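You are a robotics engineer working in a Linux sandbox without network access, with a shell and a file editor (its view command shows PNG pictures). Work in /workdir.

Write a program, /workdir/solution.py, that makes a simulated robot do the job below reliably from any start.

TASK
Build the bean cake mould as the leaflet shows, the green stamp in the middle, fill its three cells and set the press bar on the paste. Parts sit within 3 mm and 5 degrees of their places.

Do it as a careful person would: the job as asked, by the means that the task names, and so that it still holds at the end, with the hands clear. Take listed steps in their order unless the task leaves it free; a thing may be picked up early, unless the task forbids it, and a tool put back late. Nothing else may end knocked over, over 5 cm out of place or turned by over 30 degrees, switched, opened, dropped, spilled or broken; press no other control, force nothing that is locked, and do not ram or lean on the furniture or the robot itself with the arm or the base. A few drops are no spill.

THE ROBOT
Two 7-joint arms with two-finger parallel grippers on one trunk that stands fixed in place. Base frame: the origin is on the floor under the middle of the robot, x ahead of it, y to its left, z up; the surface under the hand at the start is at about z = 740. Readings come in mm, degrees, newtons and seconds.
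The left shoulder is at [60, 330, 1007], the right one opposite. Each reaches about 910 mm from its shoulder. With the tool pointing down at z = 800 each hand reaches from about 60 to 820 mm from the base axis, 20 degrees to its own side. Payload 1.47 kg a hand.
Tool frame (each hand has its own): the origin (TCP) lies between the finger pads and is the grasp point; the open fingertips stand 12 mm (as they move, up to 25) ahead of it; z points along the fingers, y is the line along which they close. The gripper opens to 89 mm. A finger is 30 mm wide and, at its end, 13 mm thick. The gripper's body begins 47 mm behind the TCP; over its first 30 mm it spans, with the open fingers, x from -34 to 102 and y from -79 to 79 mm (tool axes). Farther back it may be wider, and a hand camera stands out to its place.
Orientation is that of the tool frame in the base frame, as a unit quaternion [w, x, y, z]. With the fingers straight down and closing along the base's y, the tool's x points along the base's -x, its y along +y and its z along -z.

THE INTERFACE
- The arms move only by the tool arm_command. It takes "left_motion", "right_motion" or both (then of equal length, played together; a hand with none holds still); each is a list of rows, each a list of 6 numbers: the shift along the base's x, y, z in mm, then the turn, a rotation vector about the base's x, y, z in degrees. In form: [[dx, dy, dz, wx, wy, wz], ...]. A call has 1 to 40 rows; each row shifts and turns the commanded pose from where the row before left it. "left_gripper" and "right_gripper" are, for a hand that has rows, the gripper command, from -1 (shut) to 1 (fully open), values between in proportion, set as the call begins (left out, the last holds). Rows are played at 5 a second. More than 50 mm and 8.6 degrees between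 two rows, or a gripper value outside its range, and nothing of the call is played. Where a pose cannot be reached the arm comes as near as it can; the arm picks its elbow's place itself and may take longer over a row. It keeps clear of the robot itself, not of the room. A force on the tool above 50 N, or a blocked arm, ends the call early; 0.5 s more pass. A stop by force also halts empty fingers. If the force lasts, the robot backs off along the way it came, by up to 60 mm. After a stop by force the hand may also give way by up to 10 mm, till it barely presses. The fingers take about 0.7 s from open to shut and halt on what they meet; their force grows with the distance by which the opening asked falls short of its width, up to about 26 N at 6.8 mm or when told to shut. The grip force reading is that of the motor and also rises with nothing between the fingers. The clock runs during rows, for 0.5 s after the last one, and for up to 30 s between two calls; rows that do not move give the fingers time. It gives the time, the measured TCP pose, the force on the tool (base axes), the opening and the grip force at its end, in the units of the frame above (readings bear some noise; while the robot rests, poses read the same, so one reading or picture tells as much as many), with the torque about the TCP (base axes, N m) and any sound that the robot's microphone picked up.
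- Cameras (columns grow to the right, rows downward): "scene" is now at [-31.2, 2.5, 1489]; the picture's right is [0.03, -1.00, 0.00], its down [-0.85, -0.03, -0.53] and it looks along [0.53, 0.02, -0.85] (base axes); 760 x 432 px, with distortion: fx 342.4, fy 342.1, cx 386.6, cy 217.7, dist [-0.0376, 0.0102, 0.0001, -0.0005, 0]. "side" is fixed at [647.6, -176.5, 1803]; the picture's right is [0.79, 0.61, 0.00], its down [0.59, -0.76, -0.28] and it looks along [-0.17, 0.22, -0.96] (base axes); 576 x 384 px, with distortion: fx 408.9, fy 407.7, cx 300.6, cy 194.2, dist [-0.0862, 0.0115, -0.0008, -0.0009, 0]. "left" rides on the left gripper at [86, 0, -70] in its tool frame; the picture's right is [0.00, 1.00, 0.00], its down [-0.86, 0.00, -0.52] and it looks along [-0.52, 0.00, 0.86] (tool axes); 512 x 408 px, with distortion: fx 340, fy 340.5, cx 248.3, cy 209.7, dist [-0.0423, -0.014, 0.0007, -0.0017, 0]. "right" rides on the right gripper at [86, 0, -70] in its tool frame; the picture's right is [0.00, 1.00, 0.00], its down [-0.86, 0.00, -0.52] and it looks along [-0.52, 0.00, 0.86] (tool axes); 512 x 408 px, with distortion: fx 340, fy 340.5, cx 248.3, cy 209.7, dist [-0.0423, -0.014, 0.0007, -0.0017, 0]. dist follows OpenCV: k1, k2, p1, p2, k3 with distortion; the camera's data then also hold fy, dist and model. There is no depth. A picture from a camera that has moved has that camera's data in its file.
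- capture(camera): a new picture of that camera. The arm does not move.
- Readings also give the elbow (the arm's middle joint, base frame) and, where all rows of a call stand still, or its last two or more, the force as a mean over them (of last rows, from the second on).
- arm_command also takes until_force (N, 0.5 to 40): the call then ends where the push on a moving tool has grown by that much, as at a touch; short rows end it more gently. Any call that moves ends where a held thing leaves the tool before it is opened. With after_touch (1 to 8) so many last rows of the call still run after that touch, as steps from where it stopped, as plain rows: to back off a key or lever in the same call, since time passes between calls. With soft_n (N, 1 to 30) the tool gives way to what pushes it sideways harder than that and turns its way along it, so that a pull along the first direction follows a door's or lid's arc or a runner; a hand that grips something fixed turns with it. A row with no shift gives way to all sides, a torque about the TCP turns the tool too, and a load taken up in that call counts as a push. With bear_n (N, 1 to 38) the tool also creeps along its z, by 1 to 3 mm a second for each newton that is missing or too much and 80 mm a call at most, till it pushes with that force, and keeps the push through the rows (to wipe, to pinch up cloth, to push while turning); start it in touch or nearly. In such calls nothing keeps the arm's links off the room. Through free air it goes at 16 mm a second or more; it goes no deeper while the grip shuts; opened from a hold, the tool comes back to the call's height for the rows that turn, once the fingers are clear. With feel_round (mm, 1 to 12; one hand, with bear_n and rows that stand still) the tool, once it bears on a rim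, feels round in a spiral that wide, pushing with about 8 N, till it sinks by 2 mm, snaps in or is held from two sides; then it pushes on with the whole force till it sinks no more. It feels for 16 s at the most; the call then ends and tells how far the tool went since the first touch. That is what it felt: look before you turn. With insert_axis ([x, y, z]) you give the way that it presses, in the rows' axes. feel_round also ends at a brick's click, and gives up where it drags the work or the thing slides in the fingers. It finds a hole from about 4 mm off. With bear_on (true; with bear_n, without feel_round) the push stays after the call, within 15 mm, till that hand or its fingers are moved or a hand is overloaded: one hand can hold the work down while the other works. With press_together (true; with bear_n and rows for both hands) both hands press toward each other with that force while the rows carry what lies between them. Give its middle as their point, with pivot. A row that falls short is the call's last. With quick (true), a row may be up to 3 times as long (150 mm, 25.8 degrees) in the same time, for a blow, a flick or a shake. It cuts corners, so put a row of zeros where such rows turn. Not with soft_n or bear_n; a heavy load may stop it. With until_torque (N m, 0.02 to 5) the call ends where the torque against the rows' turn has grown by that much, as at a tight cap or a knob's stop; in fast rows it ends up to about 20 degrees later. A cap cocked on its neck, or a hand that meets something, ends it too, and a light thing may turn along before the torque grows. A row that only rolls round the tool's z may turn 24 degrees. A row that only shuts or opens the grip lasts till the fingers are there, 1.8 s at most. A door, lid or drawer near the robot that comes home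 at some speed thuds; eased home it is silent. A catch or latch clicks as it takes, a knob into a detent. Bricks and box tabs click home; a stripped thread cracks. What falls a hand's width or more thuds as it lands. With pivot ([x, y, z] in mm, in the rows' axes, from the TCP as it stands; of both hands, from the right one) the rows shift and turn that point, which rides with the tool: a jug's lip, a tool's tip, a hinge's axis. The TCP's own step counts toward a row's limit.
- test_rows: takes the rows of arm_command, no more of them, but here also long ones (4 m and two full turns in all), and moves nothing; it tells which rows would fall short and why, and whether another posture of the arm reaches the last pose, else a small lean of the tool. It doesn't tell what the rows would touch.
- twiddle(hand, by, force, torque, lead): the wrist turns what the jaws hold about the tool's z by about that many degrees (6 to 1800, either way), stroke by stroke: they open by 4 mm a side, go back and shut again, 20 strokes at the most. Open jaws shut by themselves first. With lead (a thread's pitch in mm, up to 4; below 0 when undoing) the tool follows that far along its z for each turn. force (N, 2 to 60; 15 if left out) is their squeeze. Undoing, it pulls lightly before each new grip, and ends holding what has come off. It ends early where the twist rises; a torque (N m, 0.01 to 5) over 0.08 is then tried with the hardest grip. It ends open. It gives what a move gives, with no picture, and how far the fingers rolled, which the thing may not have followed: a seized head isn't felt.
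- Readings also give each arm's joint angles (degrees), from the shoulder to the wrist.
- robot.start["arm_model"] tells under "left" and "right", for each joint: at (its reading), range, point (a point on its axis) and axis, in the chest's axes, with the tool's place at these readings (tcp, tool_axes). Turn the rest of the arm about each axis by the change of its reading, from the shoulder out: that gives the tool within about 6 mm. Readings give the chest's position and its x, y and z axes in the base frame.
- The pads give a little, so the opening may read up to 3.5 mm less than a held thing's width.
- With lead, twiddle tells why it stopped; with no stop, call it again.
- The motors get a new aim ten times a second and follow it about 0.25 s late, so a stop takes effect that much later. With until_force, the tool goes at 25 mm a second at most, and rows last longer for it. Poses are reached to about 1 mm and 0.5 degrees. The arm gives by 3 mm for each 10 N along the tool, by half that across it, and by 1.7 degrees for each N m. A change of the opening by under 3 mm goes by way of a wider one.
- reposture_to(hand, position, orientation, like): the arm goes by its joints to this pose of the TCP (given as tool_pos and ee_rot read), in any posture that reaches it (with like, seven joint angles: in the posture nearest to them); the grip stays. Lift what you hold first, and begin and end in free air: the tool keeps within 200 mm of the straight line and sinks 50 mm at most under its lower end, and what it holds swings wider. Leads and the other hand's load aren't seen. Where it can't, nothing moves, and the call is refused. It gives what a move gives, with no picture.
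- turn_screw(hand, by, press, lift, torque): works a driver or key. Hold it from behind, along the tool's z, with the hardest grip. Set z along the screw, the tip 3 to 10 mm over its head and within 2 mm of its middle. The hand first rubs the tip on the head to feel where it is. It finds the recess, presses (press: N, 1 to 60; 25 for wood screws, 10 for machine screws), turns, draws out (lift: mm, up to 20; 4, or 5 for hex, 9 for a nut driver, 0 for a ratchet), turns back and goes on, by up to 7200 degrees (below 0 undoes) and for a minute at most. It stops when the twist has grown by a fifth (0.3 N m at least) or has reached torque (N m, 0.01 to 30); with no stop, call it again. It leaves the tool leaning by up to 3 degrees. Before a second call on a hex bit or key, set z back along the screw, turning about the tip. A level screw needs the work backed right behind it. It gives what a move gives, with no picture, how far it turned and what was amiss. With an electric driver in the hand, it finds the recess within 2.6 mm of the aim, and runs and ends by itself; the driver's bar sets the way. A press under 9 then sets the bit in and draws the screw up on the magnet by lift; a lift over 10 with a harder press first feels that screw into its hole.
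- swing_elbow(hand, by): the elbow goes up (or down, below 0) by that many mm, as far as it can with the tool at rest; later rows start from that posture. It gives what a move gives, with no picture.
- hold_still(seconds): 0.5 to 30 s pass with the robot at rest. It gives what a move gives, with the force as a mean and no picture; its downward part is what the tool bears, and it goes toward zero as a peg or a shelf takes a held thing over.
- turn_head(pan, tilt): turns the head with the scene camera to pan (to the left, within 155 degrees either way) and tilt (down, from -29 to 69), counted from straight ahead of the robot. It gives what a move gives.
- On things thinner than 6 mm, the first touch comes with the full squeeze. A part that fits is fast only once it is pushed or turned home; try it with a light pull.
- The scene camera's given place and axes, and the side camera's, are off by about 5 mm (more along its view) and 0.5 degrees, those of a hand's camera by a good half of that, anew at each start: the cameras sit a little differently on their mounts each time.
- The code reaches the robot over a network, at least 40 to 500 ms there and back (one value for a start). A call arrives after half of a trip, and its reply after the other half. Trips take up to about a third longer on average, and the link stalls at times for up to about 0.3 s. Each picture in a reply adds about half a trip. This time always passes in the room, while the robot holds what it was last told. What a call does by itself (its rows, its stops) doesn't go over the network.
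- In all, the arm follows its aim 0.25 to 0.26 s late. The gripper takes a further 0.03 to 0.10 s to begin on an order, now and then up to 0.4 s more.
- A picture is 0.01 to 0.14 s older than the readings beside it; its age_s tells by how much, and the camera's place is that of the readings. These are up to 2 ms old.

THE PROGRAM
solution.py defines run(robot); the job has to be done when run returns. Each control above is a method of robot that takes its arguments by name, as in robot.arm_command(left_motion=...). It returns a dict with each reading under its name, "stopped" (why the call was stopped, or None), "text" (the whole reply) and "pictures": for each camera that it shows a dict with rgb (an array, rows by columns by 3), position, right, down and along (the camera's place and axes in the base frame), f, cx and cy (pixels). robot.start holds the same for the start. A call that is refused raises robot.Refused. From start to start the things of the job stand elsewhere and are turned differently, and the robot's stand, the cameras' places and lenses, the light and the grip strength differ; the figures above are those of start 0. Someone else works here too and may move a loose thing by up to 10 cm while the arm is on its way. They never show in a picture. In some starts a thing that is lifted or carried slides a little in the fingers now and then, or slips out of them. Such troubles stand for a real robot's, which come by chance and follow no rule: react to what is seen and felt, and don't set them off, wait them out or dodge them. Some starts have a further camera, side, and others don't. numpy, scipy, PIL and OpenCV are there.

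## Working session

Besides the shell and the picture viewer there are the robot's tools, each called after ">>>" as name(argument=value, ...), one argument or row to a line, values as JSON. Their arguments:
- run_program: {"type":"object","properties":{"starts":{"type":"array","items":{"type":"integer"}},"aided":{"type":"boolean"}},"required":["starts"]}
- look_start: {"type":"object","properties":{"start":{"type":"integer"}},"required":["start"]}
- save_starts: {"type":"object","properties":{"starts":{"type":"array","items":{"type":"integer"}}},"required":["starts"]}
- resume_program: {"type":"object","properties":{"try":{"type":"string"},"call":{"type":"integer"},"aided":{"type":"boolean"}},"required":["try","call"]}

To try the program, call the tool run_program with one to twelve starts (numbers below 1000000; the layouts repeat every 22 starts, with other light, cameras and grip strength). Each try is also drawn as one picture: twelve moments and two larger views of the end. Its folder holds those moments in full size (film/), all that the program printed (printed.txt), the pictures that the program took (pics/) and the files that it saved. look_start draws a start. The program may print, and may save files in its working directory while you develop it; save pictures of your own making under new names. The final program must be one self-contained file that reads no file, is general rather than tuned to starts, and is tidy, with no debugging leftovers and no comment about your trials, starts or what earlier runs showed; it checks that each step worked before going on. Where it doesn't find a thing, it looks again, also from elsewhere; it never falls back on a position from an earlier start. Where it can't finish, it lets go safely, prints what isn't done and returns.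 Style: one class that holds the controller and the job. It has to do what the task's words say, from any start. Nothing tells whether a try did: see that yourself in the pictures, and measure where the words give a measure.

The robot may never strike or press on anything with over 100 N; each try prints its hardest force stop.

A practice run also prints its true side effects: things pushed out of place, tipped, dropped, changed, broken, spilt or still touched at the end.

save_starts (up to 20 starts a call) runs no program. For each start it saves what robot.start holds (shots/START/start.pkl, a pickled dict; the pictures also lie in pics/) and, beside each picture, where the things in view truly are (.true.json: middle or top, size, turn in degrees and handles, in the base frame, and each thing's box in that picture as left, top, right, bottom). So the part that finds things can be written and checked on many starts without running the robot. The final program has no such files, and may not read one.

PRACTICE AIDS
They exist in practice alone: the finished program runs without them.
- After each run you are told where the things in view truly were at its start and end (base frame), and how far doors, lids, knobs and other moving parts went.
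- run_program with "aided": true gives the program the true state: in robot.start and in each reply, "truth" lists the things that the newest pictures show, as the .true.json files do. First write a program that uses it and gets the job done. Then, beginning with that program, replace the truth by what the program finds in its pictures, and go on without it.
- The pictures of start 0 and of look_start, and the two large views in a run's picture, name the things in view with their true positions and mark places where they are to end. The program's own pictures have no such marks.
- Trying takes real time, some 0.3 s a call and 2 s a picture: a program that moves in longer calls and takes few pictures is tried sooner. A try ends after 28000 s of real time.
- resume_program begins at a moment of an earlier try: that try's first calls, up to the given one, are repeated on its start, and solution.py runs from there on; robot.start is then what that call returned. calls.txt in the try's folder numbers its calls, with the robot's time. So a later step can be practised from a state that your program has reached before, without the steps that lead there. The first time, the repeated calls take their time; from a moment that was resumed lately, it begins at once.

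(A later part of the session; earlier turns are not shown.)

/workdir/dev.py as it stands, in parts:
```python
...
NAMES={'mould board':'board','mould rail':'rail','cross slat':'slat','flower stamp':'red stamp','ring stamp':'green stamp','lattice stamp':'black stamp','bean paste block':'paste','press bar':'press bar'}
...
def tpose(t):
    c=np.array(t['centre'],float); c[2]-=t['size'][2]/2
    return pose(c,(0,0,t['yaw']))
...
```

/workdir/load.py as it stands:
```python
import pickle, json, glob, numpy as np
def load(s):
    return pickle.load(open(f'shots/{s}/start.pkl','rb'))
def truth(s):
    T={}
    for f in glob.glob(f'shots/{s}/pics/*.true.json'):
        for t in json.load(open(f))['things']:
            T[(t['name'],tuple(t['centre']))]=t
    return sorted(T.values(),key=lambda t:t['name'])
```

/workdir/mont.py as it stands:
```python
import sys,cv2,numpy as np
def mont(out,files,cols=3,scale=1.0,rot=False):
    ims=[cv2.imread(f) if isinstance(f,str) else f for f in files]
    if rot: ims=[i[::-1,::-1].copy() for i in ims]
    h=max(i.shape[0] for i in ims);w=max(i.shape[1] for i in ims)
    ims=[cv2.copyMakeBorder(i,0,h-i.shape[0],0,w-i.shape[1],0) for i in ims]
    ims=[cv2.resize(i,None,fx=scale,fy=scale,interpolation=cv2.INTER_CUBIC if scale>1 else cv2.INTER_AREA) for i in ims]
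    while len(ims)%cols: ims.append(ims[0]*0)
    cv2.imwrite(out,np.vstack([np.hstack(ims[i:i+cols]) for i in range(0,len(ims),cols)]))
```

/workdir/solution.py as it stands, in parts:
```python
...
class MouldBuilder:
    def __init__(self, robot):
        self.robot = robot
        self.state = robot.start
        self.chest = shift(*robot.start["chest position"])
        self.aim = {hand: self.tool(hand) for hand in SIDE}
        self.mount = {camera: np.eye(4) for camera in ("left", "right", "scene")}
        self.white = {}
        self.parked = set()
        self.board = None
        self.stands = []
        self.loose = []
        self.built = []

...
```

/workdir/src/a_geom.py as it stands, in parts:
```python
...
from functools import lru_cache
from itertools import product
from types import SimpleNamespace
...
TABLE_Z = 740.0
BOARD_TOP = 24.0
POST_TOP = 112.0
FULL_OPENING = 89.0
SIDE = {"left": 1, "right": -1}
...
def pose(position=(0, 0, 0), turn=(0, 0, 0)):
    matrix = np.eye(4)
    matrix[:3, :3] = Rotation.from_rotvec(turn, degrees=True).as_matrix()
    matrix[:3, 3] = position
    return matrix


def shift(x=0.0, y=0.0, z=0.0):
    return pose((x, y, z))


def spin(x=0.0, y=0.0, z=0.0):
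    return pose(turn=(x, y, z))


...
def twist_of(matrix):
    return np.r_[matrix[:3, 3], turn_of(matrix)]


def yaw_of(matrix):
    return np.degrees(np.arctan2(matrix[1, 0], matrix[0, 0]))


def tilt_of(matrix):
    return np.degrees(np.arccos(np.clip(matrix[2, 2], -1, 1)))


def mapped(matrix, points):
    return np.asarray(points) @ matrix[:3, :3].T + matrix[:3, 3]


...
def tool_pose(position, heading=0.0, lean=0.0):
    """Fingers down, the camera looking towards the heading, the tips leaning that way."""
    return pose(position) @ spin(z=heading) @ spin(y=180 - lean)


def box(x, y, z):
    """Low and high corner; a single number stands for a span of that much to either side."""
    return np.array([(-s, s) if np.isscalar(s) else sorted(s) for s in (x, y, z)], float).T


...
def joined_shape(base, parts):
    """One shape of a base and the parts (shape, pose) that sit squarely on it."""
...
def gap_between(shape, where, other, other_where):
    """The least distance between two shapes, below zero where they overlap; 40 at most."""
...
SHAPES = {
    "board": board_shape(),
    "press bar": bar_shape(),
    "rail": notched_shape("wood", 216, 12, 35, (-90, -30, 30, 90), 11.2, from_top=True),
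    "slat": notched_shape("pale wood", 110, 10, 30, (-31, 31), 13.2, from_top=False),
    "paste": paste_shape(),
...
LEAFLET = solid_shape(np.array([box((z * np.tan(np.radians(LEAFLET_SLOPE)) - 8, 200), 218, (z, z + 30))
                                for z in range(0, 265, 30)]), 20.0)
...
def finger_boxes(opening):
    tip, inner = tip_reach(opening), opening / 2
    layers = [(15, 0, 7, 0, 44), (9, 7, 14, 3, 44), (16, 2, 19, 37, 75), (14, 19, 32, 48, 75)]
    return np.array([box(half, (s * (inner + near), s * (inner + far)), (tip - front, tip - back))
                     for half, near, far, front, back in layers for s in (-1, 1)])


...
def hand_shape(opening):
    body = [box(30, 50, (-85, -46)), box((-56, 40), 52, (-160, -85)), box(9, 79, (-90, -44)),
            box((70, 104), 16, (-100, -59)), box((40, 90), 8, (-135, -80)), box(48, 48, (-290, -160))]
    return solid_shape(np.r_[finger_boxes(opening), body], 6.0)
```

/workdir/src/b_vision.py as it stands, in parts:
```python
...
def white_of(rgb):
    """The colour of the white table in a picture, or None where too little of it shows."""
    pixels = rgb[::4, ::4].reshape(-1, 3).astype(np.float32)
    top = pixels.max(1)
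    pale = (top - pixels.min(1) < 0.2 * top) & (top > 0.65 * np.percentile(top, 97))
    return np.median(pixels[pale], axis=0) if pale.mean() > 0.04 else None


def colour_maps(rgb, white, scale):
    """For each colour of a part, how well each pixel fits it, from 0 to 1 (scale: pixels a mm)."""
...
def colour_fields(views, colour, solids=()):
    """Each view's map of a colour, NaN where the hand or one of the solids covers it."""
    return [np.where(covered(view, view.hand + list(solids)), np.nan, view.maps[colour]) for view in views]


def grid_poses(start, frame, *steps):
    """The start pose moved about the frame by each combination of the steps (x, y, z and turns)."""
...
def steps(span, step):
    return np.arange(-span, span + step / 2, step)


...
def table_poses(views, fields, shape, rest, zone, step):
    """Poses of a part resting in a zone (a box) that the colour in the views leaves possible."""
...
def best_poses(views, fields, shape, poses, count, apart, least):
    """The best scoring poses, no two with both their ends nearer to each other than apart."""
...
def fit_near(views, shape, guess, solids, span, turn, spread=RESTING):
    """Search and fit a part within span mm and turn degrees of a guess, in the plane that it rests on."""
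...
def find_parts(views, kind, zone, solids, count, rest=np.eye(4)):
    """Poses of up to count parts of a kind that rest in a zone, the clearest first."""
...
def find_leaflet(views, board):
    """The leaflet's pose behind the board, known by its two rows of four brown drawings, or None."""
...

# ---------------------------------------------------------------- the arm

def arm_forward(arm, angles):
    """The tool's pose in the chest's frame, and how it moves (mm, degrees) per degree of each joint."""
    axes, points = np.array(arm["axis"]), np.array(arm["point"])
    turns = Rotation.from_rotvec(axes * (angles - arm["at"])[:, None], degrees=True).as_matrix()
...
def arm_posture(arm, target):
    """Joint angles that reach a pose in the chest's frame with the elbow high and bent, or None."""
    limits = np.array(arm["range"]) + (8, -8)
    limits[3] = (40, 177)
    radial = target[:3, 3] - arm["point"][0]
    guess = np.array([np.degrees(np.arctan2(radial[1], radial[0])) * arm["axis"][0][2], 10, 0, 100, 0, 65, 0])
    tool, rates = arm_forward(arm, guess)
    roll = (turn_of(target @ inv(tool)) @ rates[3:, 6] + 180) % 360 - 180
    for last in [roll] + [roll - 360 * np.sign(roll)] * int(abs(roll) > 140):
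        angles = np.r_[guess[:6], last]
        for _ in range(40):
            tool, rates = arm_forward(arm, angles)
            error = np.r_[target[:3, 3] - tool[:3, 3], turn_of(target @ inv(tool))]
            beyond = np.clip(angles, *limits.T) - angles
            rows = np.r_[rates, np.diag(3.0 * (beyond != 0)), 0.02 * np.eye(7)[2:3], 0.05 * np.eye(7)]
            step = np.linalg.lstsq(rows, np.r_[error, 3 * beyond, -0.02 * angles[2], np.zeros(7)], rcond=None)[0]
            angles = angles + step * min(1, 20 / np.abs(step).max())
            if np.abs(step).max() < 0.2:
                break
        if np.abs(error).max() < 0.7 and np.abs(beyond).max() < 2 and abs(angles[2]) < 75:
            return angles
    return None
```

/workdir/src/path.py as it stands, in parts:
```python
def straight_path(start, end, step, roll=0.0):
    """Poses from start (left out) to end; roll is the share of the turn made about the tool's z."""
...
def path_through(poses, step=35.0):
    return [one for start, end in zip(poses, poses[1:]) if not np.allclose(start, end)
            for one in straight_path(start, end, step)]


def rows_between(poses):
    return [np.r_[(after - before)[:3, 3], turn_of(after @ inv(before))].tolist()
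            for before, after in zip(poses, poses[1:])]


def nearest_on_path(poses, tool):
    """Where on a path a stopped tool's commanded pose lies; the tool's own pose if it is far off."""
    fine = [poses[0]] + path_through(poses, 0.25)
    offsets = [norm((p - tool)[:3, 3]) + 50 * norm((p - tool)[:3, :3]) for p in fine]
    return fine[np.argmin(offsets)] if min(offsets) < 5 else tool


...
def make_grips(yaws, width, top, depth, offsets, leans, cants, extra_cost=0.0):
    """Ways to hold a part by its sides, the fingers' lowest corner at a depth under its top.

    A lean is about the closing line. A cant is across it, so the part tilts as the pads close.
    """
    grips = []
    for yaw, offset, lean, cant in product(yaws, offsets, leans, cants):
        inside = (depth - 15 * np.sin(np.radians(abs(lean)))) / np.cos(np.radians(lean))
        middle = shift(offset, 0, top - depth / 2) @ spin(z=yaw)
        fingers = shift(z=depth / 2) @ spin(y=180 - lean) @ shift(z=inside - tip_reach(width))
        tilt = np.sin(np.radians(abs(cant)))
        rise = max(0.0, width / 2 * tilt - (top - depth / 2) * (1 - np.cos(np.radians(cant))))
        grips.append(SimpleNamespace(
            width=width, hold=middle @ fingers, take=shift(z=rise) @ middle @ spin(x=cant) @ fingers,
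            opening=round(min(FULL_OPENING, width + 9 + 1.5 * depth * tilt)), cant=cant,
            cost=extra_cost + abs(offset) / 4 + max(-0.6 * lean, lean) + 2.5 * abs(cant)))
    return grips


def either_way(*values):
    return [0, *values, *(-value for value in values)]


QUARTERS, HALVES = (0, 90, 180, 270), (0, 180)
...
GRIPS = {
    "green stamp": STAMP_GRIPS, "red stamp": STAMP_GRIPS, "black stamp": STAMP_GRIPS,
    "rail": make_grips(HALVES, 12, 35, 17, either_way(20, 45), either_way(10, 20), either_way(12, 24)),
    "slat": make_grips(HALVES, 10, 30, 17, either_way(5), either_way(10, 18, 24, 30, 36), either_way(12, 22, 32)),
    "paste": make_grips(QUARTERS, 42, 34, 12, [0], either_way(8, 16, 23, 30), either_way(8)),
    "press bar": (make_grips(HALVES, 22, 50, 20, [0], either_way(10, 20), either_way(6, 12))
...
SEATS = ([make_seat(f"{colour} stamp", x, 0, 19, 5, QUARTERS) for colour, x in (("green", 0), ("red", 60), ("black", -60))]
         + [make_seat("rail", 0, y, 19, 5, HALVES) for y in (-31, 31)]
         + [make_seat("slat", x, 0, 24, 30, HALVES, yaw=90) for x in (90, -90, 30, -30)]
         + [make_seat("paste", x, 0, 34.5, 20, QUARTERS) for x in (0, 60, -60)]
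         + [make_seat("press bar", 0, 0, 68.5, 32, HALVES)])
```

```bash
cd /workdir && cat > src/c_robot.py <<'E'


# ---------------------------------------------------------------- the controller and the job

CAMERA = shift(86.2, 0, -69.2) @ spin(y=-31.1) @ spin(z=90)
TRAVEL_Z = TABLE_Z + 210
HOVER = 60.0


class Unfinished(Exception):
    """The job cannot go on."""


class MouldBuilder:
    def __init__(self, robot):
        self.robot = robot
        self.state = robot.start
        self.chest = shift(*robot.start["chest position"])
        self.aim = {hand: self.tool(hand) for hand in SIDE}
        self.mount = {camera: np.eye(4) for camera in ("left", "right", "scene")}
        self.white = {}
        self.parked = set()
        self.board = None
        self.leaflet = None
        self.loose = []
        self.built = {}
        self.mould = SHAPES["board"]

    # ------------------------------------------------------------ moving

    def tool(self, hand):
        matrix = shift(*self.state[f"{hand}_tool_pos"])
        matrix[:3, :3] = Rotation.from_quat(np.roll(self.state[f"{hand}_ee_rot"], -1)).as_matrix()
        return matrix

    def opening(self, hand):
        return self.state[f"{hand}_opening"]

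    def posture(self, hand, target):
        return arm_posture(self.robot.start["arm_model"][hand], inv(self.chest) @ target)

    def play(self, hand, path, opening=None, **guards):
        """Run the tool through the poses, a row each; False if the robot stopped on the way."""
        if opening is not None:
            guards[f"{hand}_gripper"] = float(np.clip(2 * opening / FULL_OPENING - 1, -1, 1))
        for first in range(0, len(path), 40):
            poses = [self.aim[hand]] + path[first:first + 40]
            self.state = self.robot.arm_command(**{f"{hand}_motion": rows_between(poses)}, **guards)
            self.aim[hand] = poses[-1]
            if self.state["stopped"] or "out of reach" in self.state["text"]:
                self.aim[hand] = nearest_on_path(poses, self.tool(hand))
                return False
        return True

    def move(self, hand, target, step=35.0, **options):
        return self.play(hand, straight_path(self.aim[hand], target, step), **options)

    def nudge(self, hand, x=0.0, y=0.0, z=0.0, **options):
        return self.move(hand, shift(x, y, z) @ self.aim[hand], **options)

    def set_opening(self, hand, opening):
        rows = 3 + int(abs(self.opening(hand) - opening) / 25)
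        return self.play(hand, [self.aim[hand]] * rows, opening)

    def reposture(self, hand, target):
        """Go through free air to a pose, in the posture with the elbow high."""
        angles = self.posture(hand, target)
        orientation = np.roll(Rotation.from_matrix(target[:3, :3]).as_quat(), 1)
        like = {} if angles is None else {"like": angles.tolist()}
        try:
            self.state = self.robot.reposture_to(hand=hand, position=target[:3, 3].tolist(),
                                                 orientation=orientation.tolist(), **like)
        except self.robot.Refused:
            return False
        arrived = norm(self.tool(hand)[:3, 3] - target[:3, 3]) < 3 and not self.state["stopped"]
        self.aim[hand] = target if arrived else self.tool(hand)
        return arrived

    def way_up(self, hand, start, height):
        """Poses from the start up to a height, then back until the leaflet is out of the hand's sweep."""
        rise = max(0.0, height - start[2, 3])
        back = 0.0 if self.board is None else max(0.0, start[0, 3] - self.board[0, 3] - 80)
        for early in (0, 25, 50):
            top = shift(-early, 0, rise) @ start
            if self.posture(hand, top) is not None:
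                break
        return [start, shift(z=min(rise, HOVER)) @ start, top, shift(-max(back, early), 0, rise) @ start]

    def travel(self, hand, target, opening=None):
        """Take the empty hand over everything on the table to a pose, the other hand out of its way."""
        if hand in self.parked:
            self.park("left" if hand == "right" else "right")
        self.parked.discard(hand)
        way_out, way_in = self.way_up(hand, self.aim[hand], TRAVEL_Z), self.way_up(hand, target, TRAVEL_Z)[::-1]
        if not (self.play(hand, path_through(way_out)) and self.reposture(hand, way_in[0])):
            return False
        return self.play(hand, path_through(way_in) or [target], opening)

    def park(self, hand):
        if hand not in self.parked:
            self.travel(hand, tool_pose((300, 520 * SIDE[hand], TABLE_Z + 300), 90 * SIDE[hand]))
            self.parked.add(hand)

    # ------------------------------------------------------------ looking

    def look(self, camera):
        picture = self.robot.capture(camera=camera)["pictures"][camera]
        given = shift(*picture["position"])
        given[:3, :3] = Rotation.from_matrix(np.array([picture[k] for k in ("right", "down", "along")]).T).as_matrix()
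        view = SimpleNamespace(rgb=picture["rgb"].astype(np.float32), given=given, pose=given @ self.mount[camera],
                               focal=np.array([picture["f"], picture.get("fy", picture["f"])]),
                               centre=np.array([picture["cx"], picture["cy"]]),
                               distortion=[float(k) for k in picture.get("dist", (0, 0, 0, 0))[:4]],
                               tool=given @ inv(CAMERA), hand=[])
        if camera in SIDE:
            view.hand = [(view.tool, finger_boxes(self.opening(camera)), 1.0)]
        white = white_of(view.rgb)
        self.white[camera] = white if white is not None else self.white.get(camera, np.full(3, 180.0))
        distance = (given[2, 3] - TABLE_Z - 15) / max(0.5, -given[2, 2])
        view.maps = colour_maps(view.rgb, self.white[camera], view.focal[0] / max(distance, 100))
        return view

    def look_from(self, hand, point, distance, heading, lean=0.0):
        """A picture of a point, in a list, from the first of some like poses that the arm reaches."""
        for (nearer, more_lean), turn in product(((1.0, 0), (0.92, 10), (0.85, 20), (0.8, 30)), (0, 25)):
            turned = tool_pose(point, heading + turn * SIDE[hand], lean + more_lean)
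            target = turned @ CAMERA @ shift(z=-distance * nearer) @ inv(CAMERA)
            target[:3, 3] -= turned[:3, :3] @ CAMERA[:3, 3]
            clear = self.clearance(hand_shape(FULL_OPENING), target) > 25 and target[2, 3] > TABLE_Z + POST_TOP + 35
            if clear and self.posture(hand, target) is not None and self.travel(hand, target, FULL_OPENING):
                return [self.look(hand)]
        return []

    def things(self, but=None):
        """Shape and pose of all that is known to stand on the table."""
        things = [(self.mould, self.board), (LEAFLET, self.leaflet)]
        things += [(SHAPES[part.kind], part.pose) for part in self.loose if part is not but]
        return [(shape, where) for shape, where in things if where is not None]

    def solids(self, but=None):
        return [(where, shape.boxes, -20.0 if shape is LEAFLET else 0.5) for shape, where in self.things(but)]

    def clearance(self, shape, where, but=None):
        return min([mapped(where, shape.points)[:, 2].min() - TABLE_Z + 3]
                   + [gap_between(shape, where, *thing) for thing in self.things(but)])

    def find_board(self):
        shape = SHAPES["board"]
        for pan, tilt in ((None, None), (0, 58), (25, 50), (-25, 50)):
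            if pan is not None:
                self.state = self.robot.turn_head(pan=pan, tilt=tilt)
            view = self.look("scene")
            fields = colour_fields([view], "wood")
            poses = table_poses([view], fields, shape, np.eye(4), box((200, 850), 450, (TABLE_Z, TABLE_Z)), 10)
            for self.board in best_poses([view], fields, shape, poses, 1, 50, 0.6):
                return view
        raise Unfinished("the board was not found")

    def calibrate(self, hand):
        """Find from several sides of the board how the hand's camera sits, and where the board is."""
        side, seen = SIDE[hand], []
        self.mount[hand] = np.eye(4)
        for distance, heading, lean in ((280, -5, 0), (290, 90, -15), (290, -100, 10), (270, 20, 10), (300, 180, -20)):
            if len(seen) < 4:
                for view in self.look_from(hand, self.board[:3, 3] + (0, 0, BOARD_TOP), distance, side * heading, lean):
                    where, support = self.fit_board([view], (10, 10, 10, 2, 2, 3), (21, 105))
                    if support > 0.8:
                        moved = norm((where - self.board)[:3, 3]) > 15
                        seen = seen * (not moved) + [(view.given, inv(view.pose) @ where)]
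                        self.board = shift(*where[:2, 3], TABLE_Z) @ spin(z=yaw_of(where))
        if len(seen) < 2:
            raise Unfinished(f"the {hand} camera did not find the board")

        def unpack(values):
            return pose(values[:3], values[3:6]), self.board @ pose(values[6:9], values[9:])

        def misfit(values):
            mount, board = unpack(values)
            errors = [twist_of(inv(board) @ given @ mount @ local) / np.repeat([0.4, 0.15], 3) for given, local in seen]
            return np.r_[np.ravel(errors), values[:6] / (2, 2, 4, 0.4, 0.4, 0.4), values[8:11] / (0.5, 0.1, 0.1)]

        self.mount[hand], self.board = unpack(least_squares(misfit, np.zeros(12), loss="soft_l1").x)

    def fit_board(self, views, spread, spans):
        """The board's pose and support, searched ever wider round its last place."""
        where, support = None, 0.0
        for span in spans:
            guess = self.board
            if span > 30:
                poses = grid_poses(guess, guess, steps(span, 7), steps(span, 7), 0, 0, 0, steps(30, 3))
                guess, = best_poses(views, colour_fields(views, "wood"), self.mould, poses, 1, 50, -1)
            where, support = fit_near(views, self.mould, guess, [], min(span, 21), 4, spread)
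            if support > 0.8:
                break
        return where, support

    def missing(self, kind):
        open_seats = [seat for index, seat in enumerate(SEATS) if seat.kind == kind and index not in self.built]
        return len(open_seats) - sum(part.kind == kind for part in self.loose)

    def collect(self, views, zone):
        """Note the parts not yet known that the views show in a zone of the table."""
        for kind in ("press bar", "rail", "slat", "paste", "red stamp", "green stamp", "black stamp"):
            if views and self.missing(kind) > 0:
                for where in find_parts(views, kind, zone, self.solids(), self.missing(kind)):
                    self.loose.append(SimpleNamespace(kind=kind, pose=where, failed=[]))

    def zone(self, x, y):
        return box(x, y, 0) + (*self.board[:2, 3], TABLE_Z)

    def survey(self):
        for hand in SIDE:
            self.park(hand)
        behind, beside = [self.find_board()], {}
        for hand, side in SIDE.items():
            self.calibrate(hand)
            middle = self.board[:3, 3] + (0, 0, 15)
            behind += self.look_from(hand, middle + (170, 0, 0), 380, -10 * side)
            self.leaflet = find_leaflet(behind, self.board)
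            beside[hand] = (self.look_from(hand, middle + (20, 310 * side, 0), 420, 15 * side, -12)
                            + self.look_from(hand, middle + (190, 290 * side, 0), 400, 35 * side))
        self.collect(behind[1:], self.zone((80, 260), 200))
        for hand, side in SIDE.items():
            self.collect(beside[hand] + behind[1:], self.zone((-200, 380), (-20 * side, 560 * side)))

    def search(self, kind, near=None):
        """Look for a missing part where it was last seen, then all over the table."""
        middle = self.board[:3, 3]
        places = [middle + (x, y, 0) for x, y in product((0, 200), (300, -300, 0, 480, -480))]
        for place in ([] if near is None else [near]) + places:
            hand = "left" if place[1] > 0 else "right"
            for heading in (15, 100):
                views = self.look_from(hand, (*place[:2], TABLE_Z + 15), 330, heading * SIDE[hand])
                self.collect(views, box(170, 170, 0) + (*place[:2], TABLE_Z))
                if self.missing(kind) < 1:
                    return

    # ------------------------------------------------------------ planning

    def plan(self, part, seat):
        """The handiest way to take a part and seat it that the arm reaches with room for the hand."""
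        @lru_cache(maxsize=None)
        def room(number, turn):
            grip = GRIPS[part.kind][number]
            if turn is None:
                poses = [part.pose @ grip.take @ shift(z=-back) for back in (0, 15, 35, HOVER)]
            else:
                poses = [self.board @ seat.pose @ spin(z=turn) @ shift(z=up) @ grip.hold for up in (0, 15, 35, HOVER)]
            least = 6.0
            for tool in poses:
                least = min(least, self.clearance(hand_shape(grip.opening), tool, part) if least > 0 else least)
            return least

        @lru_cache(maxsize=None)
        def angles(hand, number, turn):
            grip = GRIPS[part.kind][number]
            tool = part.pose @ grip.take if turn is None else self.board @ seat.pose @ spin(z=turn) @ grip.hold
            return self.posture(hand, tool) if self.posture(hand, shift(z=HOVER) @ tool) is not None else None

        best = None
        for number, grip in sorted(enumerate(GRIPS[part.kind]), key=lambda one: one[1].cost):
            for hand, turn in product(SIDE, seat.turns):
                cost = grip.cost + max(0.0, -SIDE[hand] * part.pose[1, 3]) / 5 + 15 * part.failed.count((hand, number))
                if (best and cost >= best.cost) or angles(hand, number, None) is None or angles(hand, number, turn) is None:
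                    continue
                ends = np.array([angles(hand, number, None), angles(hand, number, turn)])
                cost += np.ptp(ends[:, 6]) / 20 + np.abs(ends[:, 2]).sum() / 5 + np.maximum(0, 55 - ends[:, 3]).sum() / 3
                if (best and cost >= best.cost) or min(room(number, None), room(number, turn)) < 0.5:
                    continue
                cost += 5 * (12 - room(number, None) - room(number, turn))
                if not best or cost < best.cost:
                    best = SimpleNamespace(part=part, hand=hand, grip=grip, number=number, cost=cost,
                                           seat=seat.pose @ spin(z=turn), sink=seat.sink, held=inv(grip.hold))
        return best

    # ------------------------------------------------------------ taking a part

    def refind(self, part, views, span):
        """Measure a loose part anew; False if it is no longer near its place."""
        where, support = fit_near(views, SHAPES[part.kind], part.pose, self.solids(part), span, 6)
        if support > 0.6:
            part.pose = where
        return support > 0.6

    def take(self, job):
        """Grip a loose part, looking again on the way down; False if it is not in the hand."""
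        hand, part, grip = job.hand, job.part, job.grip
        if not self.travel(hand, part.pose @ grip.take @ shift(z=-HOVER), grip.opening):
            return False
        for back, span in ((25, 8), (0, 3), (0, 3)):
            view = self.look(hand)
            if not self.refind(part, [view], span):
                self.loose.remove(part)
                self.move(hand, part.pose @ grip.take @ shift(z=-HOVER))
                return False
            target = part.pose @ grip.take @ shift(z=-back)
            error = np.abs(twist_of(inv(target) @ view.tool))
            if (error < (1.5, 1, 1.2, 1.5, 2, 1)).all():
                break
            if not self.move(hand, target, until_force=5):
                self.move(hand, part.pose @ grip.take @ shift(z=-HOVER))
                return False
        self.set_opening(hand, grip.width - (4.5 if part.kind == "paste" else 9))
        if not self.holds(job):
            self.set_opening(hand, grip.opening)
            return False
        if not grip.cant:
            x, _, z = (inv(self.tool(hand)) @ part.pose)[:3, 3]
            job.held[[0, 2], 3] = x, z
        self.loose.remove(part)
        return True

    def holds(self, job):
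        return -3.8 < self.opening(job.hand) - job.grip.width < 3

    def carry(self, job, target):
        """Lift the held part, take it over the posts and stop above the target, given as its pose."""
        hand, points = job.hand, mapped(job.held, SHAPES[job.part.kind].points)
        start, end = self.aim[hand], target @ inv(job.held)
        angles = self.posture(hand, end)
        wanted = 0.0 if angles is None else self.state[f"{hand}_joint angles"][6] - angles[6]
        roll = wanted + (yaw_of(inv(start) @ end) - wanted + 180) % 360 - 180
        hang = max(one[2, 3] - mapped(one, points)[:, 2].min() for one in [start] + straight_path(start, end, 50, roll))
        height = TABLE_Z + POST_TOP + 14 + hang
        way_out = self.way_up(hand, start, height)
        above = shift(z=height - end[2, 3]) @ end
        if not (self.play(hand, path_through(way_out, 15)) and self.holds(job)):
            return False
        across = straight_path(self.aim[hand], above, 25, roll)
        rows = rows_between([self.aim[hand]] + across[len(across) // 40::len(across) // 40 + 1])
        if "short" not in self.robot.test_rows(**{f"{hand}_motion": rows})["text"]:
            return self.play(hand, across) and self.holds(job)
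        return self.nudge(hand, z=55) and self.reposture(hand, shift(z=55) @ above) and self.move(hand, above) and self.holds(job)

    # ------------------------------------------------------------ seating a part

    def measure(self, job):
        """Find in one picture how the part sits in the hand and where the board is; gives the part's pose."""
        view, shape = self.look(job.hand), SHAPES[job.part.kind]
        spread, guess = (3, 0.5, 3, 0.1, 3, 0.3), view.tool @ job.held
        where, support = fit_edges([view], shape, guess, view.tool, spread, reaches=(2.5, 1.5, 0.8, 0.5, 0.5))
        if support < 0.85:
            slides = grid_poses(guess, view.tool, steps(8, 4), 0, (0, 4, 8), 0, steps(8, 8), 0)
            fits = [fit_edges([view], shape, slid, view.tool, spread, reaches=(2.5, 1.5, 0.8, 0.5)) for slid in slides]
            where, support = max(fits + [(where, support + 0.08)], key=lambda fit: fit[1])
        if support > 0.55:
            job.held = inv(view.tool) @ where
        held = [(view.tool @ job.held, shape.boxes, 1.0)]
        board, support = fit_edges([view], self.mould, self.board, self.board, (1, 1, 0.3, 0.05, 0.05, 0.3), held,
                                   reaches=(3, 1.5, 0.8, 0.5, 0.5))
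        if support > 0.6:
            self.board = board
        return view.tool @ job.held

    def seat_target(self, job, height):
        return self.board @ job.seat @ shift(z=height) @ inv(job.held)

    def height_over_seat(self, job):
        return (inv(self.board @ job.seat) @ self.tool(job.hand) @ job.held)[2, 3]

    def insert(self, job):
        """Lower the held part into its seat under a force guard; False if it does not go in."""
        hand = job.hand
        self.measure(job)
        if self.height_over_seat(job) > job.sink + 25:
            self.move(hand, self.seat_target(job, job.sink + 15), step=15, until_force=8)
            self.measure(job)
        for attempt in range(4):
            self.move(hand, self.seat_target(job, job.sink + 3), until_force=6)
            self.measure(job)
            if not self.holds(job):
                return False
            self.play(hand, path_through([self.aim[hand], self.seat_target(job, job.sink + 1), self.seat_target(job, -3)], 2.0),
                      until_force=6)
            self.measure(job)
            if self.height_over_seat(job) < 1.5:
                return True
        return False

    def release(self, job):
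        self.set_opening(job.hand, job.grip.opening)
        self.nudge(job.hand, z=HOVER, step=15)

    def check_seat(self, job, index):
        """Measure the part that was let go; it counts as built if it sits in its seat."""
        shape, seat = SHAPES[job.part.kind], self.board @ job.seat
        view = self.look(job.hand)
        board, support = fit_edges([view], self.mould, self.board, self.board, (1, 1, 0.3, 0.05, 0.05, 0.3),
                                   [(seat, shape.boxes, 1.5)])
        if support > 0.6:
            self.board = board
        where, support = fit_edges([view], shape, self.board @ job.seat, seat, (2, 2, 2, 1, 1, 2), self.solids())
        error = twist_of(inv(self.board @ job.seat) @ where)
        if support < 0.5 or norm(error[:3]) > 3 or norm(error[3:]) > 4:
            return False
        self.built[index] = job.seat @ shift(*error[:2]) @ spin(z=error[5])
        self.mould = joined_shape(SHAPES["board"], [(SHAPES[SEATS[i].kind], where) for i, where in self.built.items()])
        return True

    def fill(self, index):
        seat = SEATS[index]
        for attempt in range(6):
            if not any(part.kind == seat.kind for part in self.loose):
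                self.search(seat.kind)
            jobs = [self.plan(part, seat) for part in self.loose if part.kind == seat.kind]
            job = min(filter(None, jobs), key=lambda one: one.cost, default=None)
            if job is None:
                raise Unfinished(f"no {seat.kind} was found that a hand can take")
            if not self.take(job):
                job.part.failed.append((job.hand, job.number))
                if job.part not in self.loose:
                    self.search(seat.kind, job.part.pose[:3, 3])
                continue
            if not (self.carry(job, self.board @ job.seat) and self.insert(job)):
                raise Unfinished("carry or insert")
            self.release(job)
            if self.check_seat(job, index):
                return
            raise Unfinished("seat")
        raise Unfinished(f"the {seat.kind} could not be seated")

    def build(self):
        self.survey()
        for index in range(len(SEATS)):
            self.fill(index)

    def run(self):
        try:
            self.build()
        except Unfinished as reason:
            print(f"Not done: {reason}.")
            return
        for hand in SIDE:
            self.park(hand)


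def run(robot):
    MouldBuilder(robot).run()
E
sed -i 's/self.loose.append(SimpleNamespace(kind=kind, pose=where, failed=\[\]))/self.loose.append(SimpleNamespace(number=next(self.numbers), kind=kind, pose=where, failed=[]))/; s/        self.loose = \[\]/        self.loose = []\n        self.numbers = count()/' src/c_robot.py
sed -i 's/^from itertools import product/from itertools import count, product/' src/a_geom.py
cat > src/z_dev.py <<'E'


# ---- development hooks (not part of the final program)
import pickle, time, traceback, copy
np.set_printoptions(precision=1, suppress=True, linewidth=220)
LOG = open('log.txt', 'w')
def log(*a):
    print(*a, file=LOG, flush=True)
def r(x, n=1):
    return ' '.join(f'{v:.{n}f}' for v in np.ravel(x))
CALLS = [0]
TRUTH = {}
class Spy:
    def __init__(self, robot):
        self._r = robot; self.start = robot.start; self.Refused = robot.Refused
    def __getattr__(self, name):
        f = getattr(self._r, name)
        def g(**k):
            CALLS[0] += 1
            try:
                out = f(**k)
            except self.Refused as e:
                log(f'  #{CALLS[0]} {name} REFUSED', str(e)[:150]); raise
            if name == 'test_rows':
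                if 'short' in out['text']: log(f'  #{CALLS[0]} test_rows', out['text'][:200])
            elif name != 'capture':
                t = out['text']
                if out.get('stopped') and 'as much as was asked' not in t or 'out of reach' in t or 'sound' in t.lower() or 'heard' in t:
                    log(f'  #{CALLS[0]} {name}:', ' | '.join(l for l in t.split('\n') if not l.startswith(('left_', 'right_', 'chest', 'head', 'time')))[:330])
            if out.get('truth') is not None: TRUTH['last'] = out['truth']
            return out
        return g
_fit = fit_edges
FITS = []
def fit_edges(views, shape, guess, *a, **k):
    out = _fit(views, shape, guess, *a, **k)
    FITS.append((shape, out[1]))
    return out
class Dev(MouldBuilder):
    nview = 0
    def look(self, camera):
        v = super().look(camera)
        c = copy.copy(v); c.maps = None; c.rgb = cv2.imencode('.png', v.rgb.astype(np.uint8))[1]; c.white = self.white[camera]
        c.camera = camera; c.call = CALLS[0]; c.board = self.board; c.built = dict(self.built); c.loose = [(p.kind, p.pose) for p in self.loose]
        c.leaflet = self.leaflet; c.truth = TRUTH.get('last'); c.caller = traceback.extract_stack()[-2].name
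        j = getattr(self, 'job', None)
        c.job = j and dict(kind=j.part.kind, held=j.held.copy(), seat=j.seat, pose=j.part.pose, sink=j.sink, hold=j.grip.hold, take=j.grip.take)
        c.aim = self.aim.get(camera); c.opening = self.opening(camera) if camera in SIDE else 0
        with open('views.pkl', 'ab') as f: pickle.dump(c, f)
        self.nview += 1; self.lastview = v
        return v
    def tag(self): return f'#{CALLS[0]} v{self.nview - 1}'
    def survey(self):
        super().survey()
        log('survey', self.tag(), 'board', r(twist_of(self.board)), 'missing', [k for k in GRIPS if self.missing(k)], 'leaflet', self.leaflet is not None and r(twist_of(self.leaflet), 0))
    def search(self, *a):
        log(' SEARCH', self.tag(), *a); super().search(*a)
        log(' searched', self.tag(), [(p.kind, r(twist_of(p.pose), 0)) for p in self.loose if p.kind == a[0]])
    def take(self, job):
        self.job = job; g = job.grip
        t = job.part.pose @ g.take
        log(f'TAKE {job.part.kind} {job.hand} {self.tag()} t={self.state["time_s"]:.0f} at', r(twist_of(job.part.pose)[[0, 1, 2, 5]], 0), 'cost', r(job.cost), 'tilt', r(180 - tilt_of(g.hold), 0), 'cant', g.cant, 'cam', r(yaw_of(t), 0), '->', r(yaw_of(self.board @ job.seat @ g.hold), 0))
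        ok = super().take(job)
        log('  took', ok, self.tag(), 'open', self.opening(job.hand), 'held', r(twist_of(job.held @ g.hold)))
        return ok
    def refind(self, part, views, span):
        before = part.pose; FITS.clear()
        ok = super().refind(part, views, span)
        log('  refind', ok, r(twist_of(inv(before) @ part.pose)[[0, 1, 2, 5]]), 'sup', r(max([f[1] for f in FITS], default=0), 2))
        return ok
    def carry(self, job, *a):
        ok = super().carry(job, *a)
        if not ok: log('  CARRY FAILED', self.tag(), 'open', self.opening(job.hand))
        return ok
    def measure(self, job):
        FITS.clear(); b = self.board
        out = super().measure(job)
        sh = SHAPES[job.part.kind]
        log('  meas', self.tag(), 'off', r(twist_of(inv(self.board @ job.seat) @ self.lastview.tool @ job.held)), '| held', r(twist_of(job.held @ job.grip.hold)),
            f'sup {max(f[1] for f in FITS if f[0] is sh):.2f}x{sum(f[0] is sh for f in FITS)}', '| board', r(twist_of(inv(b) @ self.board)[[0, 1, 2, 5]]), f'{FITS[-1][1]:.2f}',
            '| land', r(twist_of(inv(self.aim[job.hand]) @ self.lastview.tool)[[0, 1, 2, 5]]), 'F', r(self.state[job.hand + '_wrist_force'], 0))
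        return out
    def check_seat(self, job, index):
        FITS.clear()
        ok = super().check_seat(job, index)
        log('  SEATED' if ok else '  NOT SEATED', self.tag(), ok and r(twist_of(inv(job.seat) @ self.built[index])[[0, 1, 5]]), 'sup', r([f[1] for f in FITS], 2))
        return ok
def run(robot):
    Dev(Spy(robot)).run()
E
cat > mk.sh <<'E'
cd /workdir && cat src/a_geom.py src/b_vision.py src/path.py src/c_robot.py src/z_dev.py > solution.py && python -c "import solution" && rm -f log.txt
E
sh mk.sh; cat > t5.py <<'E'
from dev import *
exec(open('src/c_robot.py').read(),globals())
class R: pass
for s in map(int,sys.argv[1:]):
    r=R(); r.start=load.load(s); b=MouldBuilder(r)
    views,T,_=survey(s)
    tb=tpose([t for t in T if t['name']=='mould board'][0])
    b.board=tb if tb[1,0]>0 else tb@spin(z=180)
    b.leaflet=tpose([t for t in T if t['name']=='leaflet'][0])@spin(z=90)@shift(-96.5-6)
    seen=set()
    for t in T:
        k=NAMES.get(t['name'])
        if k and k!='board' and not any(norm(tpose(t)[:2,3]-p.pose[:2,3])<3 for p in b.loose): b.loose.append(SimpleNamespace(number=len(b.loose),kind=k,pose=tpose(t),failed=[]))
    t0=time.time(); o=[]
    for i,seat in enumerate(SEATS):
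        jobs=[b.plan(p,seat) for p in b.loose if p.kind==seat.kind]
        job=min(filter(None,jobs),key=lambda j:j.cost,default=None)
        if job is None: o.append(f'NONE{[p.pose[:2,3] for p in b.loose if p.kind==seat.kind]}')
        else:
            g=job.grip; o.append(f'{job.hand[0]}{job.cost:.0f}'+(f'/l{180-tilt_of(g.hold):.0f}' if tilt_of(g.hold)<179 else '')+(f'/c{g.cant}' if g.cant else '')); b.loose.remove(job.part)
        b.built[i]=seat.pose; b.mould=joined_shape(SHAPES['board'],[(SHAPES[SEATS[i].kind],w) for i,w in b.built.items()])
    print(s,' '.join(o),round(time.time()-t0),flush=True)
E
export OMP_NUM_THREADS=1 OPENBLAS_NUM_THREADS=1; timeout 500 python t5.py 0 3 6 > o1.txt & timeout 500 python t5.py 8 10 15 > o2.txt; wait; cat o1.txt o2.txt
```

```text
0 r17 r21/l6 r17 l8 l8 l47/l36 l48/l36 l7 l18 r12 r14 r17/l8 r2 114
3 r20 r16 r16 l7 l12 l49/l36 l53/l36 l7 l85/l10/c22 r13 r14 r29/l23 r22/l10/c6 162
6 r17 r21/l6 r20/l6 l8 l13 l56/l36 l55/l36 l6 l77/l30/c-12 r12 r16 r35/l23 r30/l20/c6 163
8 r16 r18 r17 l7 l12 l48/l36 l54/l36 l7 l31/l18 r12 r14 r26/l16 r7/l10 90
10 r16 r18 r19/l6 l6 l7 l53/l36 l51/l36 l13 l53/l10/c12 r12 r12 r31/l16 r17/l20 143
15 r16 r16 r17 l7 l12 l51/l36 l49/l36 l10 l52/l10/c12 r12 r14 r31/l23 l1 165
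```

```bash
cd /workdir && cat > t6.py <<'E'
from dev import *
exec(open('src/c_robot.py').read(),globals())
m=joined_shape(SHAPES['board'],[(SHAPES[SEATS[i].kind],SEATS[i].pose) for i in range(5)])
for lean in (10,18,24,30,36):
    o=[]
    for off in (-10,-5,0,5,10):
        g=make_grips([0],10,30,17,[off],[-lean],[0])[0]
        o.append([round(gap_between(hand_shape(g.opening),SEATS[5].pose@shift(z=u)@g.hold,m,np.eye(4)),1) for u in (0,15,35)])
    print(lean,np.array(o).tolist())
a=load.load(0)['arm_model']['left']
print(np.array(a['point']).round(0).tolist(),a['tcp'],a['at'],a['range'])
t=shift(0,0,-1007)@tool_pose((600,200,800),30,0)
t0=time.time(); print(arm_posture(a,t),time.time()-t0)
t=shift(0,0,-1007)@tool_pose((900,200,800),30,0)
t0=time.time(); print(arm_posture(a,t),time.time()-t0)
t0=time.time(); gap_between(hand_shape(g.opening),SEATS[5].pose@g.hold,m,np.eye(4)); print(time.time()-t0,len(m.points),len(m.boxes),len(hand_shape(19).points))
E
python t6.py
```

```text
10 [[-6.0, -5.0, -1.0], [-6.0, -5.0, -1.0], [-5.9, -5.0, -1.0], [-5.0, -5.0, -0.3], [-2.3, -1.1, 0.5]]
18 [[-6.0, -5.0, -1.0], [-5.1, -5.0, -1.0], [-3.7, -5.0, 0.6], [-2.0, -1.0, 2.1], [-1.0, -1.0, 3.5]]
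24 [[-5.5, -5.0, -1.0], [-3.6, -5.0, 0.1], [-1.7, -1.0, 2.1], [-1.0, -1.0, 3.5], [-1.3, 1.0, 3.5]]
30 [[-4.2, -5.0, -1.0], [-1.8, -1.0, 1.2], [-1.3, -1.0, 3.5], [-0.4, -0.4, 3.5], [-2.0, 3.5, 3.5]]
36 [[-2.6, -1.0, -0.4], [-1.3, -1.0, 2.6], [-1.0, -1.0, 3.5], [1.2, 3.3, 3.5], [-2.9, 3.5, 3.7]]
[[60.0, 330.0, 0.0], [60.0, 330.0, 0.0], [-3.0, 446.0, 262.0], [36.0, 418.0, 283.0], [306.0, 197.0, 321.0], [306.0, 197.0, 321.0], [363.0, 147.0, 224.0]] [363.0, 146.9, 74.5] [61.5, -26.79, -23.38, 121.3, -10.37, 83.67, -138.46] [[-175.0, 175.0], [-116.0, 118.0], [-175.0, 175.0], [-3.0, 181.0], [-175.0, 175.0], [-95.0, 178.0], [-175.0, 175.0]]
[  13.53   28.48    0.01  107.56   -0.     43.96 -136.45] 0.0037050247192382812
None 0.05160999298095703
0.0036416053771972656 2002 21 698
```

```bash
cd /workdir && python - <<'E'
s=open('src/b_vision.py').read()
s=s.replace('''    radial = target[:3, 3] - arm["point"][0]
''','''    radial = target[:3, 3] - arm["point"][0]
    if norm(radial - WRIST_LENGTH * target[:3, 2]) > WRIST_REACH:
        return None
''').replace("for _ in range(40):\n            tool, rates","for _ in range(24):\n            tool, rates")
s=s.replace('''# ---------------------------------------------------------------- the arm
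''','''# ---------------------------------------------------------------- the arm

WRIST_LENGTH, WRIST_REACH = 246.0, 725.0

''')
open('src/b_vision.py','w').write(s)
s=open('src/path.py').read()
s=s.replace("cant=cant,\n","cant=cant,\n            release=round(width + (4 if width < 20 else 7)),\n")
s=s.replace('"slat": make_grips(HALVES, 10, 30, 17, either_way(5), either_way(10, 18, 24, 30, 36)','"slat": make_grips(HALVES, 10, 30, 16, either_way(7), either_way(10, 18, 24, 30, 36)')
open('src/path.py','w').write(s)
s=open('src/c_robot.py').read()
s=s.replace('''            least = 6.0
            for tool in poses:
                least = min(least, self.clearance(hand_shape(grip.opening), tool, part) if least > 0 else least)
''','''            shape, least = hand_shape(grip.opening if turn is None else grip.release), ROOM
            for tool in poses:
                least = min(least, self.clearance(shape, tool, part) if least > 0 else least)
''').replace("cost += 5 * (12 - room(number, None) - room(number, turn))","cost += 5 * (2 * ROOM - room(number, None) - room(number, turn))")
s=s.replace("HOVER = 60.0\n","HOVER = 60.0\nROOM = 4.0\n").replace("self.set_opening(job.hand, job.grip.opening)\n        self.nudge","self.set_opening(job.hand, job.grip.release)\n        self.nudge")
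s=s.replace('''    def plan(self, part, seat):''','''    def plan(self, part, seat, best):''').replace('''        best = None
        for number, grip''','''        for number, grip''')
s=s.replace('''            jobs = [self.plan(part, seat) for part in self.loose if part.kind == seat.kind]
            job = min(filter(None, jobs), key=lambda one: one.cost, default=None)
''','''            job = None
            for part in sorted(self.loose, key=lambda one: one.pose[0, 3]):
                job = self.plan(part, seat, job) if part.kind == seat.kind else job
''')
open('src/c_robot.py','w').write(s)
s=open('t5.py').read()
s=s.replace('''        jobs=[b.plan(p,seat) for p in b.loose if p.kind==seat.kind]
        job=min(filter(None,jobs),key=lambda j:j.cost,default=None)
''','''        job=None
        for p in sorted(b.loose,key=lambda p:p.pose[0,3]): job=b.plan(p,seat,job) if p.kind==seat.kind else job
''')
open('t5.py','w').write(s)
E
sed -i 's/hand_shape(g.opening)/hand_shape(g.release)/; s/10,30,17/10,30,16/; s/(-10,-5,0,5,10)/(0,4,7,9)/' t6.py; python t6.py | head -5
export OMP_NUM_THREADS=1 OPENBLAS_NUM_THREADS=1; timeout 570 python t5.py 0 1 2 3 4 5 6 7 8 9 10 > o1.txt & timeout 570 python t5.py 11 12 13 14 15 16 17 18 19 20 21 > o2.txt; wait; cat o1.txt o2.txt
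```

```text
10 [[-4.9, -2.5, 1.5], [-4.2, -2.5, 1.6], [-3.7, -2.5, 1.8], [-3.3, -2.1, 2.1]]
18 [[-2.6, -2.5, 2.2], [-1.5, -1.5, 3.3], [-0.1, 0.3, 4.1], [0.2, 1.5, 4.7]]
24 [[-1.5, -1.5, 3.5], [1.0, 1.5, 5.1], [1.4, 1.5, 6.0], [-0.4, 1.6, 6.0]]
30 [[1.0, 1.5, 5.1], [1.5, 1.5, 6.0], [0.6, 2.6, 6.0], [-1.1, 4.4, 6.0]]
36 [[1.5, 1.5, 6.0], [2.0, 3.4, 6.0], [-0.4, 6.0, 6.0], [-2.1, 6.0, 6.0]]
0 r8 r13/l6 r9 l2 l3 l29/l24 l30/l24 l1 l3 r3 r5 r8/l8 r2 28
1 r8 r9 r9 l0 l8 l29/l24 l31/l24 l3 l29/l36 r3 r4 r12/l8 r1 20
2 r7 r9 r7 l1 l3 l31/l24 l31/l24 l1 l5 r3 r4 r5 r7/l10 24
3 r12 r8 r7 l2 l6 l33/l24 l33/l24 l4 l73/l10/c22 r4 r5 r21/l23 r22/l10/c6 22
4 r8 r9 r7 l1 l2 l32/l24 l35/l24 l3 l49/l18/c-12 r4 r4 r5 l1 20
5 r8 r9 r9 l1 l7 l32/l24 l31/l24 l10/l10 l4 r3 r5 r5 r7/l10 26
6 r8 r13/l6 r11/l6 l2 l8 l29/l24 l34/l24 l5 l65/c-22 r3 r7 r26/l23 r30/l20/c6 15
7 r8 r9 r9 l1 l7 l29/l24 l33/l24 l2 l5 r3 r4 r5 r0 25
8 r7 r9 r9 l2 l7 l31/l24 l33/l24 l1 l16/l18 r3 r5 r17/l16 r7/l10 18
9 r9 r8 r8 l0 l1 l32/l24 l33/l24 l11/l10 l17/l10 r4 r4 r7 r8/l10 21
10 r7 r10 r11/l6 l0 l2 l34/l24 l34/l24 l8 l39/l10/c12 r3 r4 r23/l16 r17/l20 20
11 r9 r9 r7 l1 l2 l31/l24 l31/l24 l10/l10 l4 r3 r3 r5 r4 28
12 r9 r8 r9 l1 l1 l32/l24 l34/l24 l2 l12 r4 r5 r35/l8/c-8 r10/l10 27
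13 r12/l6 r17/l12 r8 l1 l1 l31/l24 l32/l24 l3 l43/l10/c-12 r4 r15/l16 r11/l8 l32/l20/c-6 17
14 r8 r8 r11 l2 l8 l29/l24 l34/l24 l3 l4 r3 r5 r4 r1 26
15 r7 r7 r9 l1 l7 l32/l24 l30/l24 l4 l38/l10/c12 r4 r6 r22/l23 l1 25
16 r9 r9 r9 l2 l3 l30/l24 l32/l24 l10/l10 l111/l18/c32 r3 r4 r5 r0 77
17 r9 r9 r8 l1 l2 l31/l24 l33/l24 l4 l9/l10 r4 r5 r12/l8 r17/c6 21
18 r7 r13 r8 l1 l7 l31/l24 l31/l24 l10/l10 l4 r4 r5 r14/l8 l0 25
19 r9 r9 r9 l1 l7 l31/l24 l33/l24 l2 l14/l18 r4 r5 r5 r24/l10/c6 22
20 r13/l6 r7 r7 l2 l2 l32/l24 l34/l24 l4 l33/l30 r5 r10/l8 r11/l8 r16/c6 24
21 r7 r10 r12/l6 l1 l6 l30/l24 l33/l24 l2 l3 r3 r3 r4 r1 26
```

```bash
cd /workdir && sh mk.sh
```

```text
(no output)
```

>>> run_program(
  starts=[8],
  aided=true,
)

```text
start 8: the program ran to its end; ended at 166 s after 117 calls; force stops 0; side effects: cm flower is still touched; picture: runs/009_start8/film.png
truly, at the start (base frame, mm): mould board middle [521.0, 24.0, 796.0], turned -92.0 degrees; mould rail middle [468.0, 313.0, 757.0], turned -103.0 degrees; mould rail middle [529.0, 378.0, 757.0], turned -94.0 degrees; cross slat middle [829.0, 399.0, 755.0], turned 171.0 degrees; cross slat middle [650.0, 383.0, 755.0], turned -104.0 degrees; cross slat middle [691.0, 174.0, 755.0], turned 172.0 degrees; cross slat middle [712.0, 246.0, 755.0], turned 179.0 degrees; flower stamp middle [483.0, -296.0, 748.0], turned -175.0 degrees; ring stamp middle [489.0, -192.0, 748.0], turned -14.0 degrees; lattice stamp middle [491.0, -376.0, 748.0], turned 176.0 degrees; bean paste block middle [705.0, -386.0, 757.0], turned 40.0 degrees; bean paste block middle [827.0, -259.0, 757.0], turned 25.0 degrees; bean paste block middle [742.0, -237.0, 757.0], turned -167.0 degrees; press bar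 middle [702.0, -1.0, 765.0], turned -95.0 degrees; paste tray middle [609.0, -270.0, 744.0], turned -90.0 degrees
truly, at the end (base frame, mm): mould board middle [521.0, 24.0, 796.0], turned -92.0 degrees; mould rail middle [468.0, 313.0, 757.0], turned -103.0 degrees; mould rail middle [529.0, 378.0, 757.0], turned -94.0 degrees; cross slat middle [829.0, 399.0, 755.0], turned 171.0 degrees; cross slat middle [650.0, 383.0, 755.0], turned -104.0 degrees; cross slat middle [691.0, 174.0, 755.0], turned 172.0 degrees; cross slat middle [712.0, 246.0, 755.0], turned 179.0 degrees; flower stamp middle [525.0, 86.0, 774.0], turned 179.0 degrees; ring stamp middle [521.0, 24.0, 769.0], turned -2.0 degrees; lattice stamp middle [491.0, -376.0, 748.0], turned 176.0 degrees; bean paste block middle [705.0, -386.0, 757.0], turned 40.0 degrees; bean paste block middle [827.0, -259.0, 757.0], turned 25.0 degrees; bean paste block middle [742.0, -237.0, 757.0], turned -167.0 degrees; press bar middle [702.0, -1.0, 765.0], turned -95.0 degrees; leaflet middle [897.0, 30.0, 873.0], turned -91.0 degrees; paste tray middle [609.0, -270.0, 744.0], turned -90.0 degrees
Not done: carry or insert.
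```

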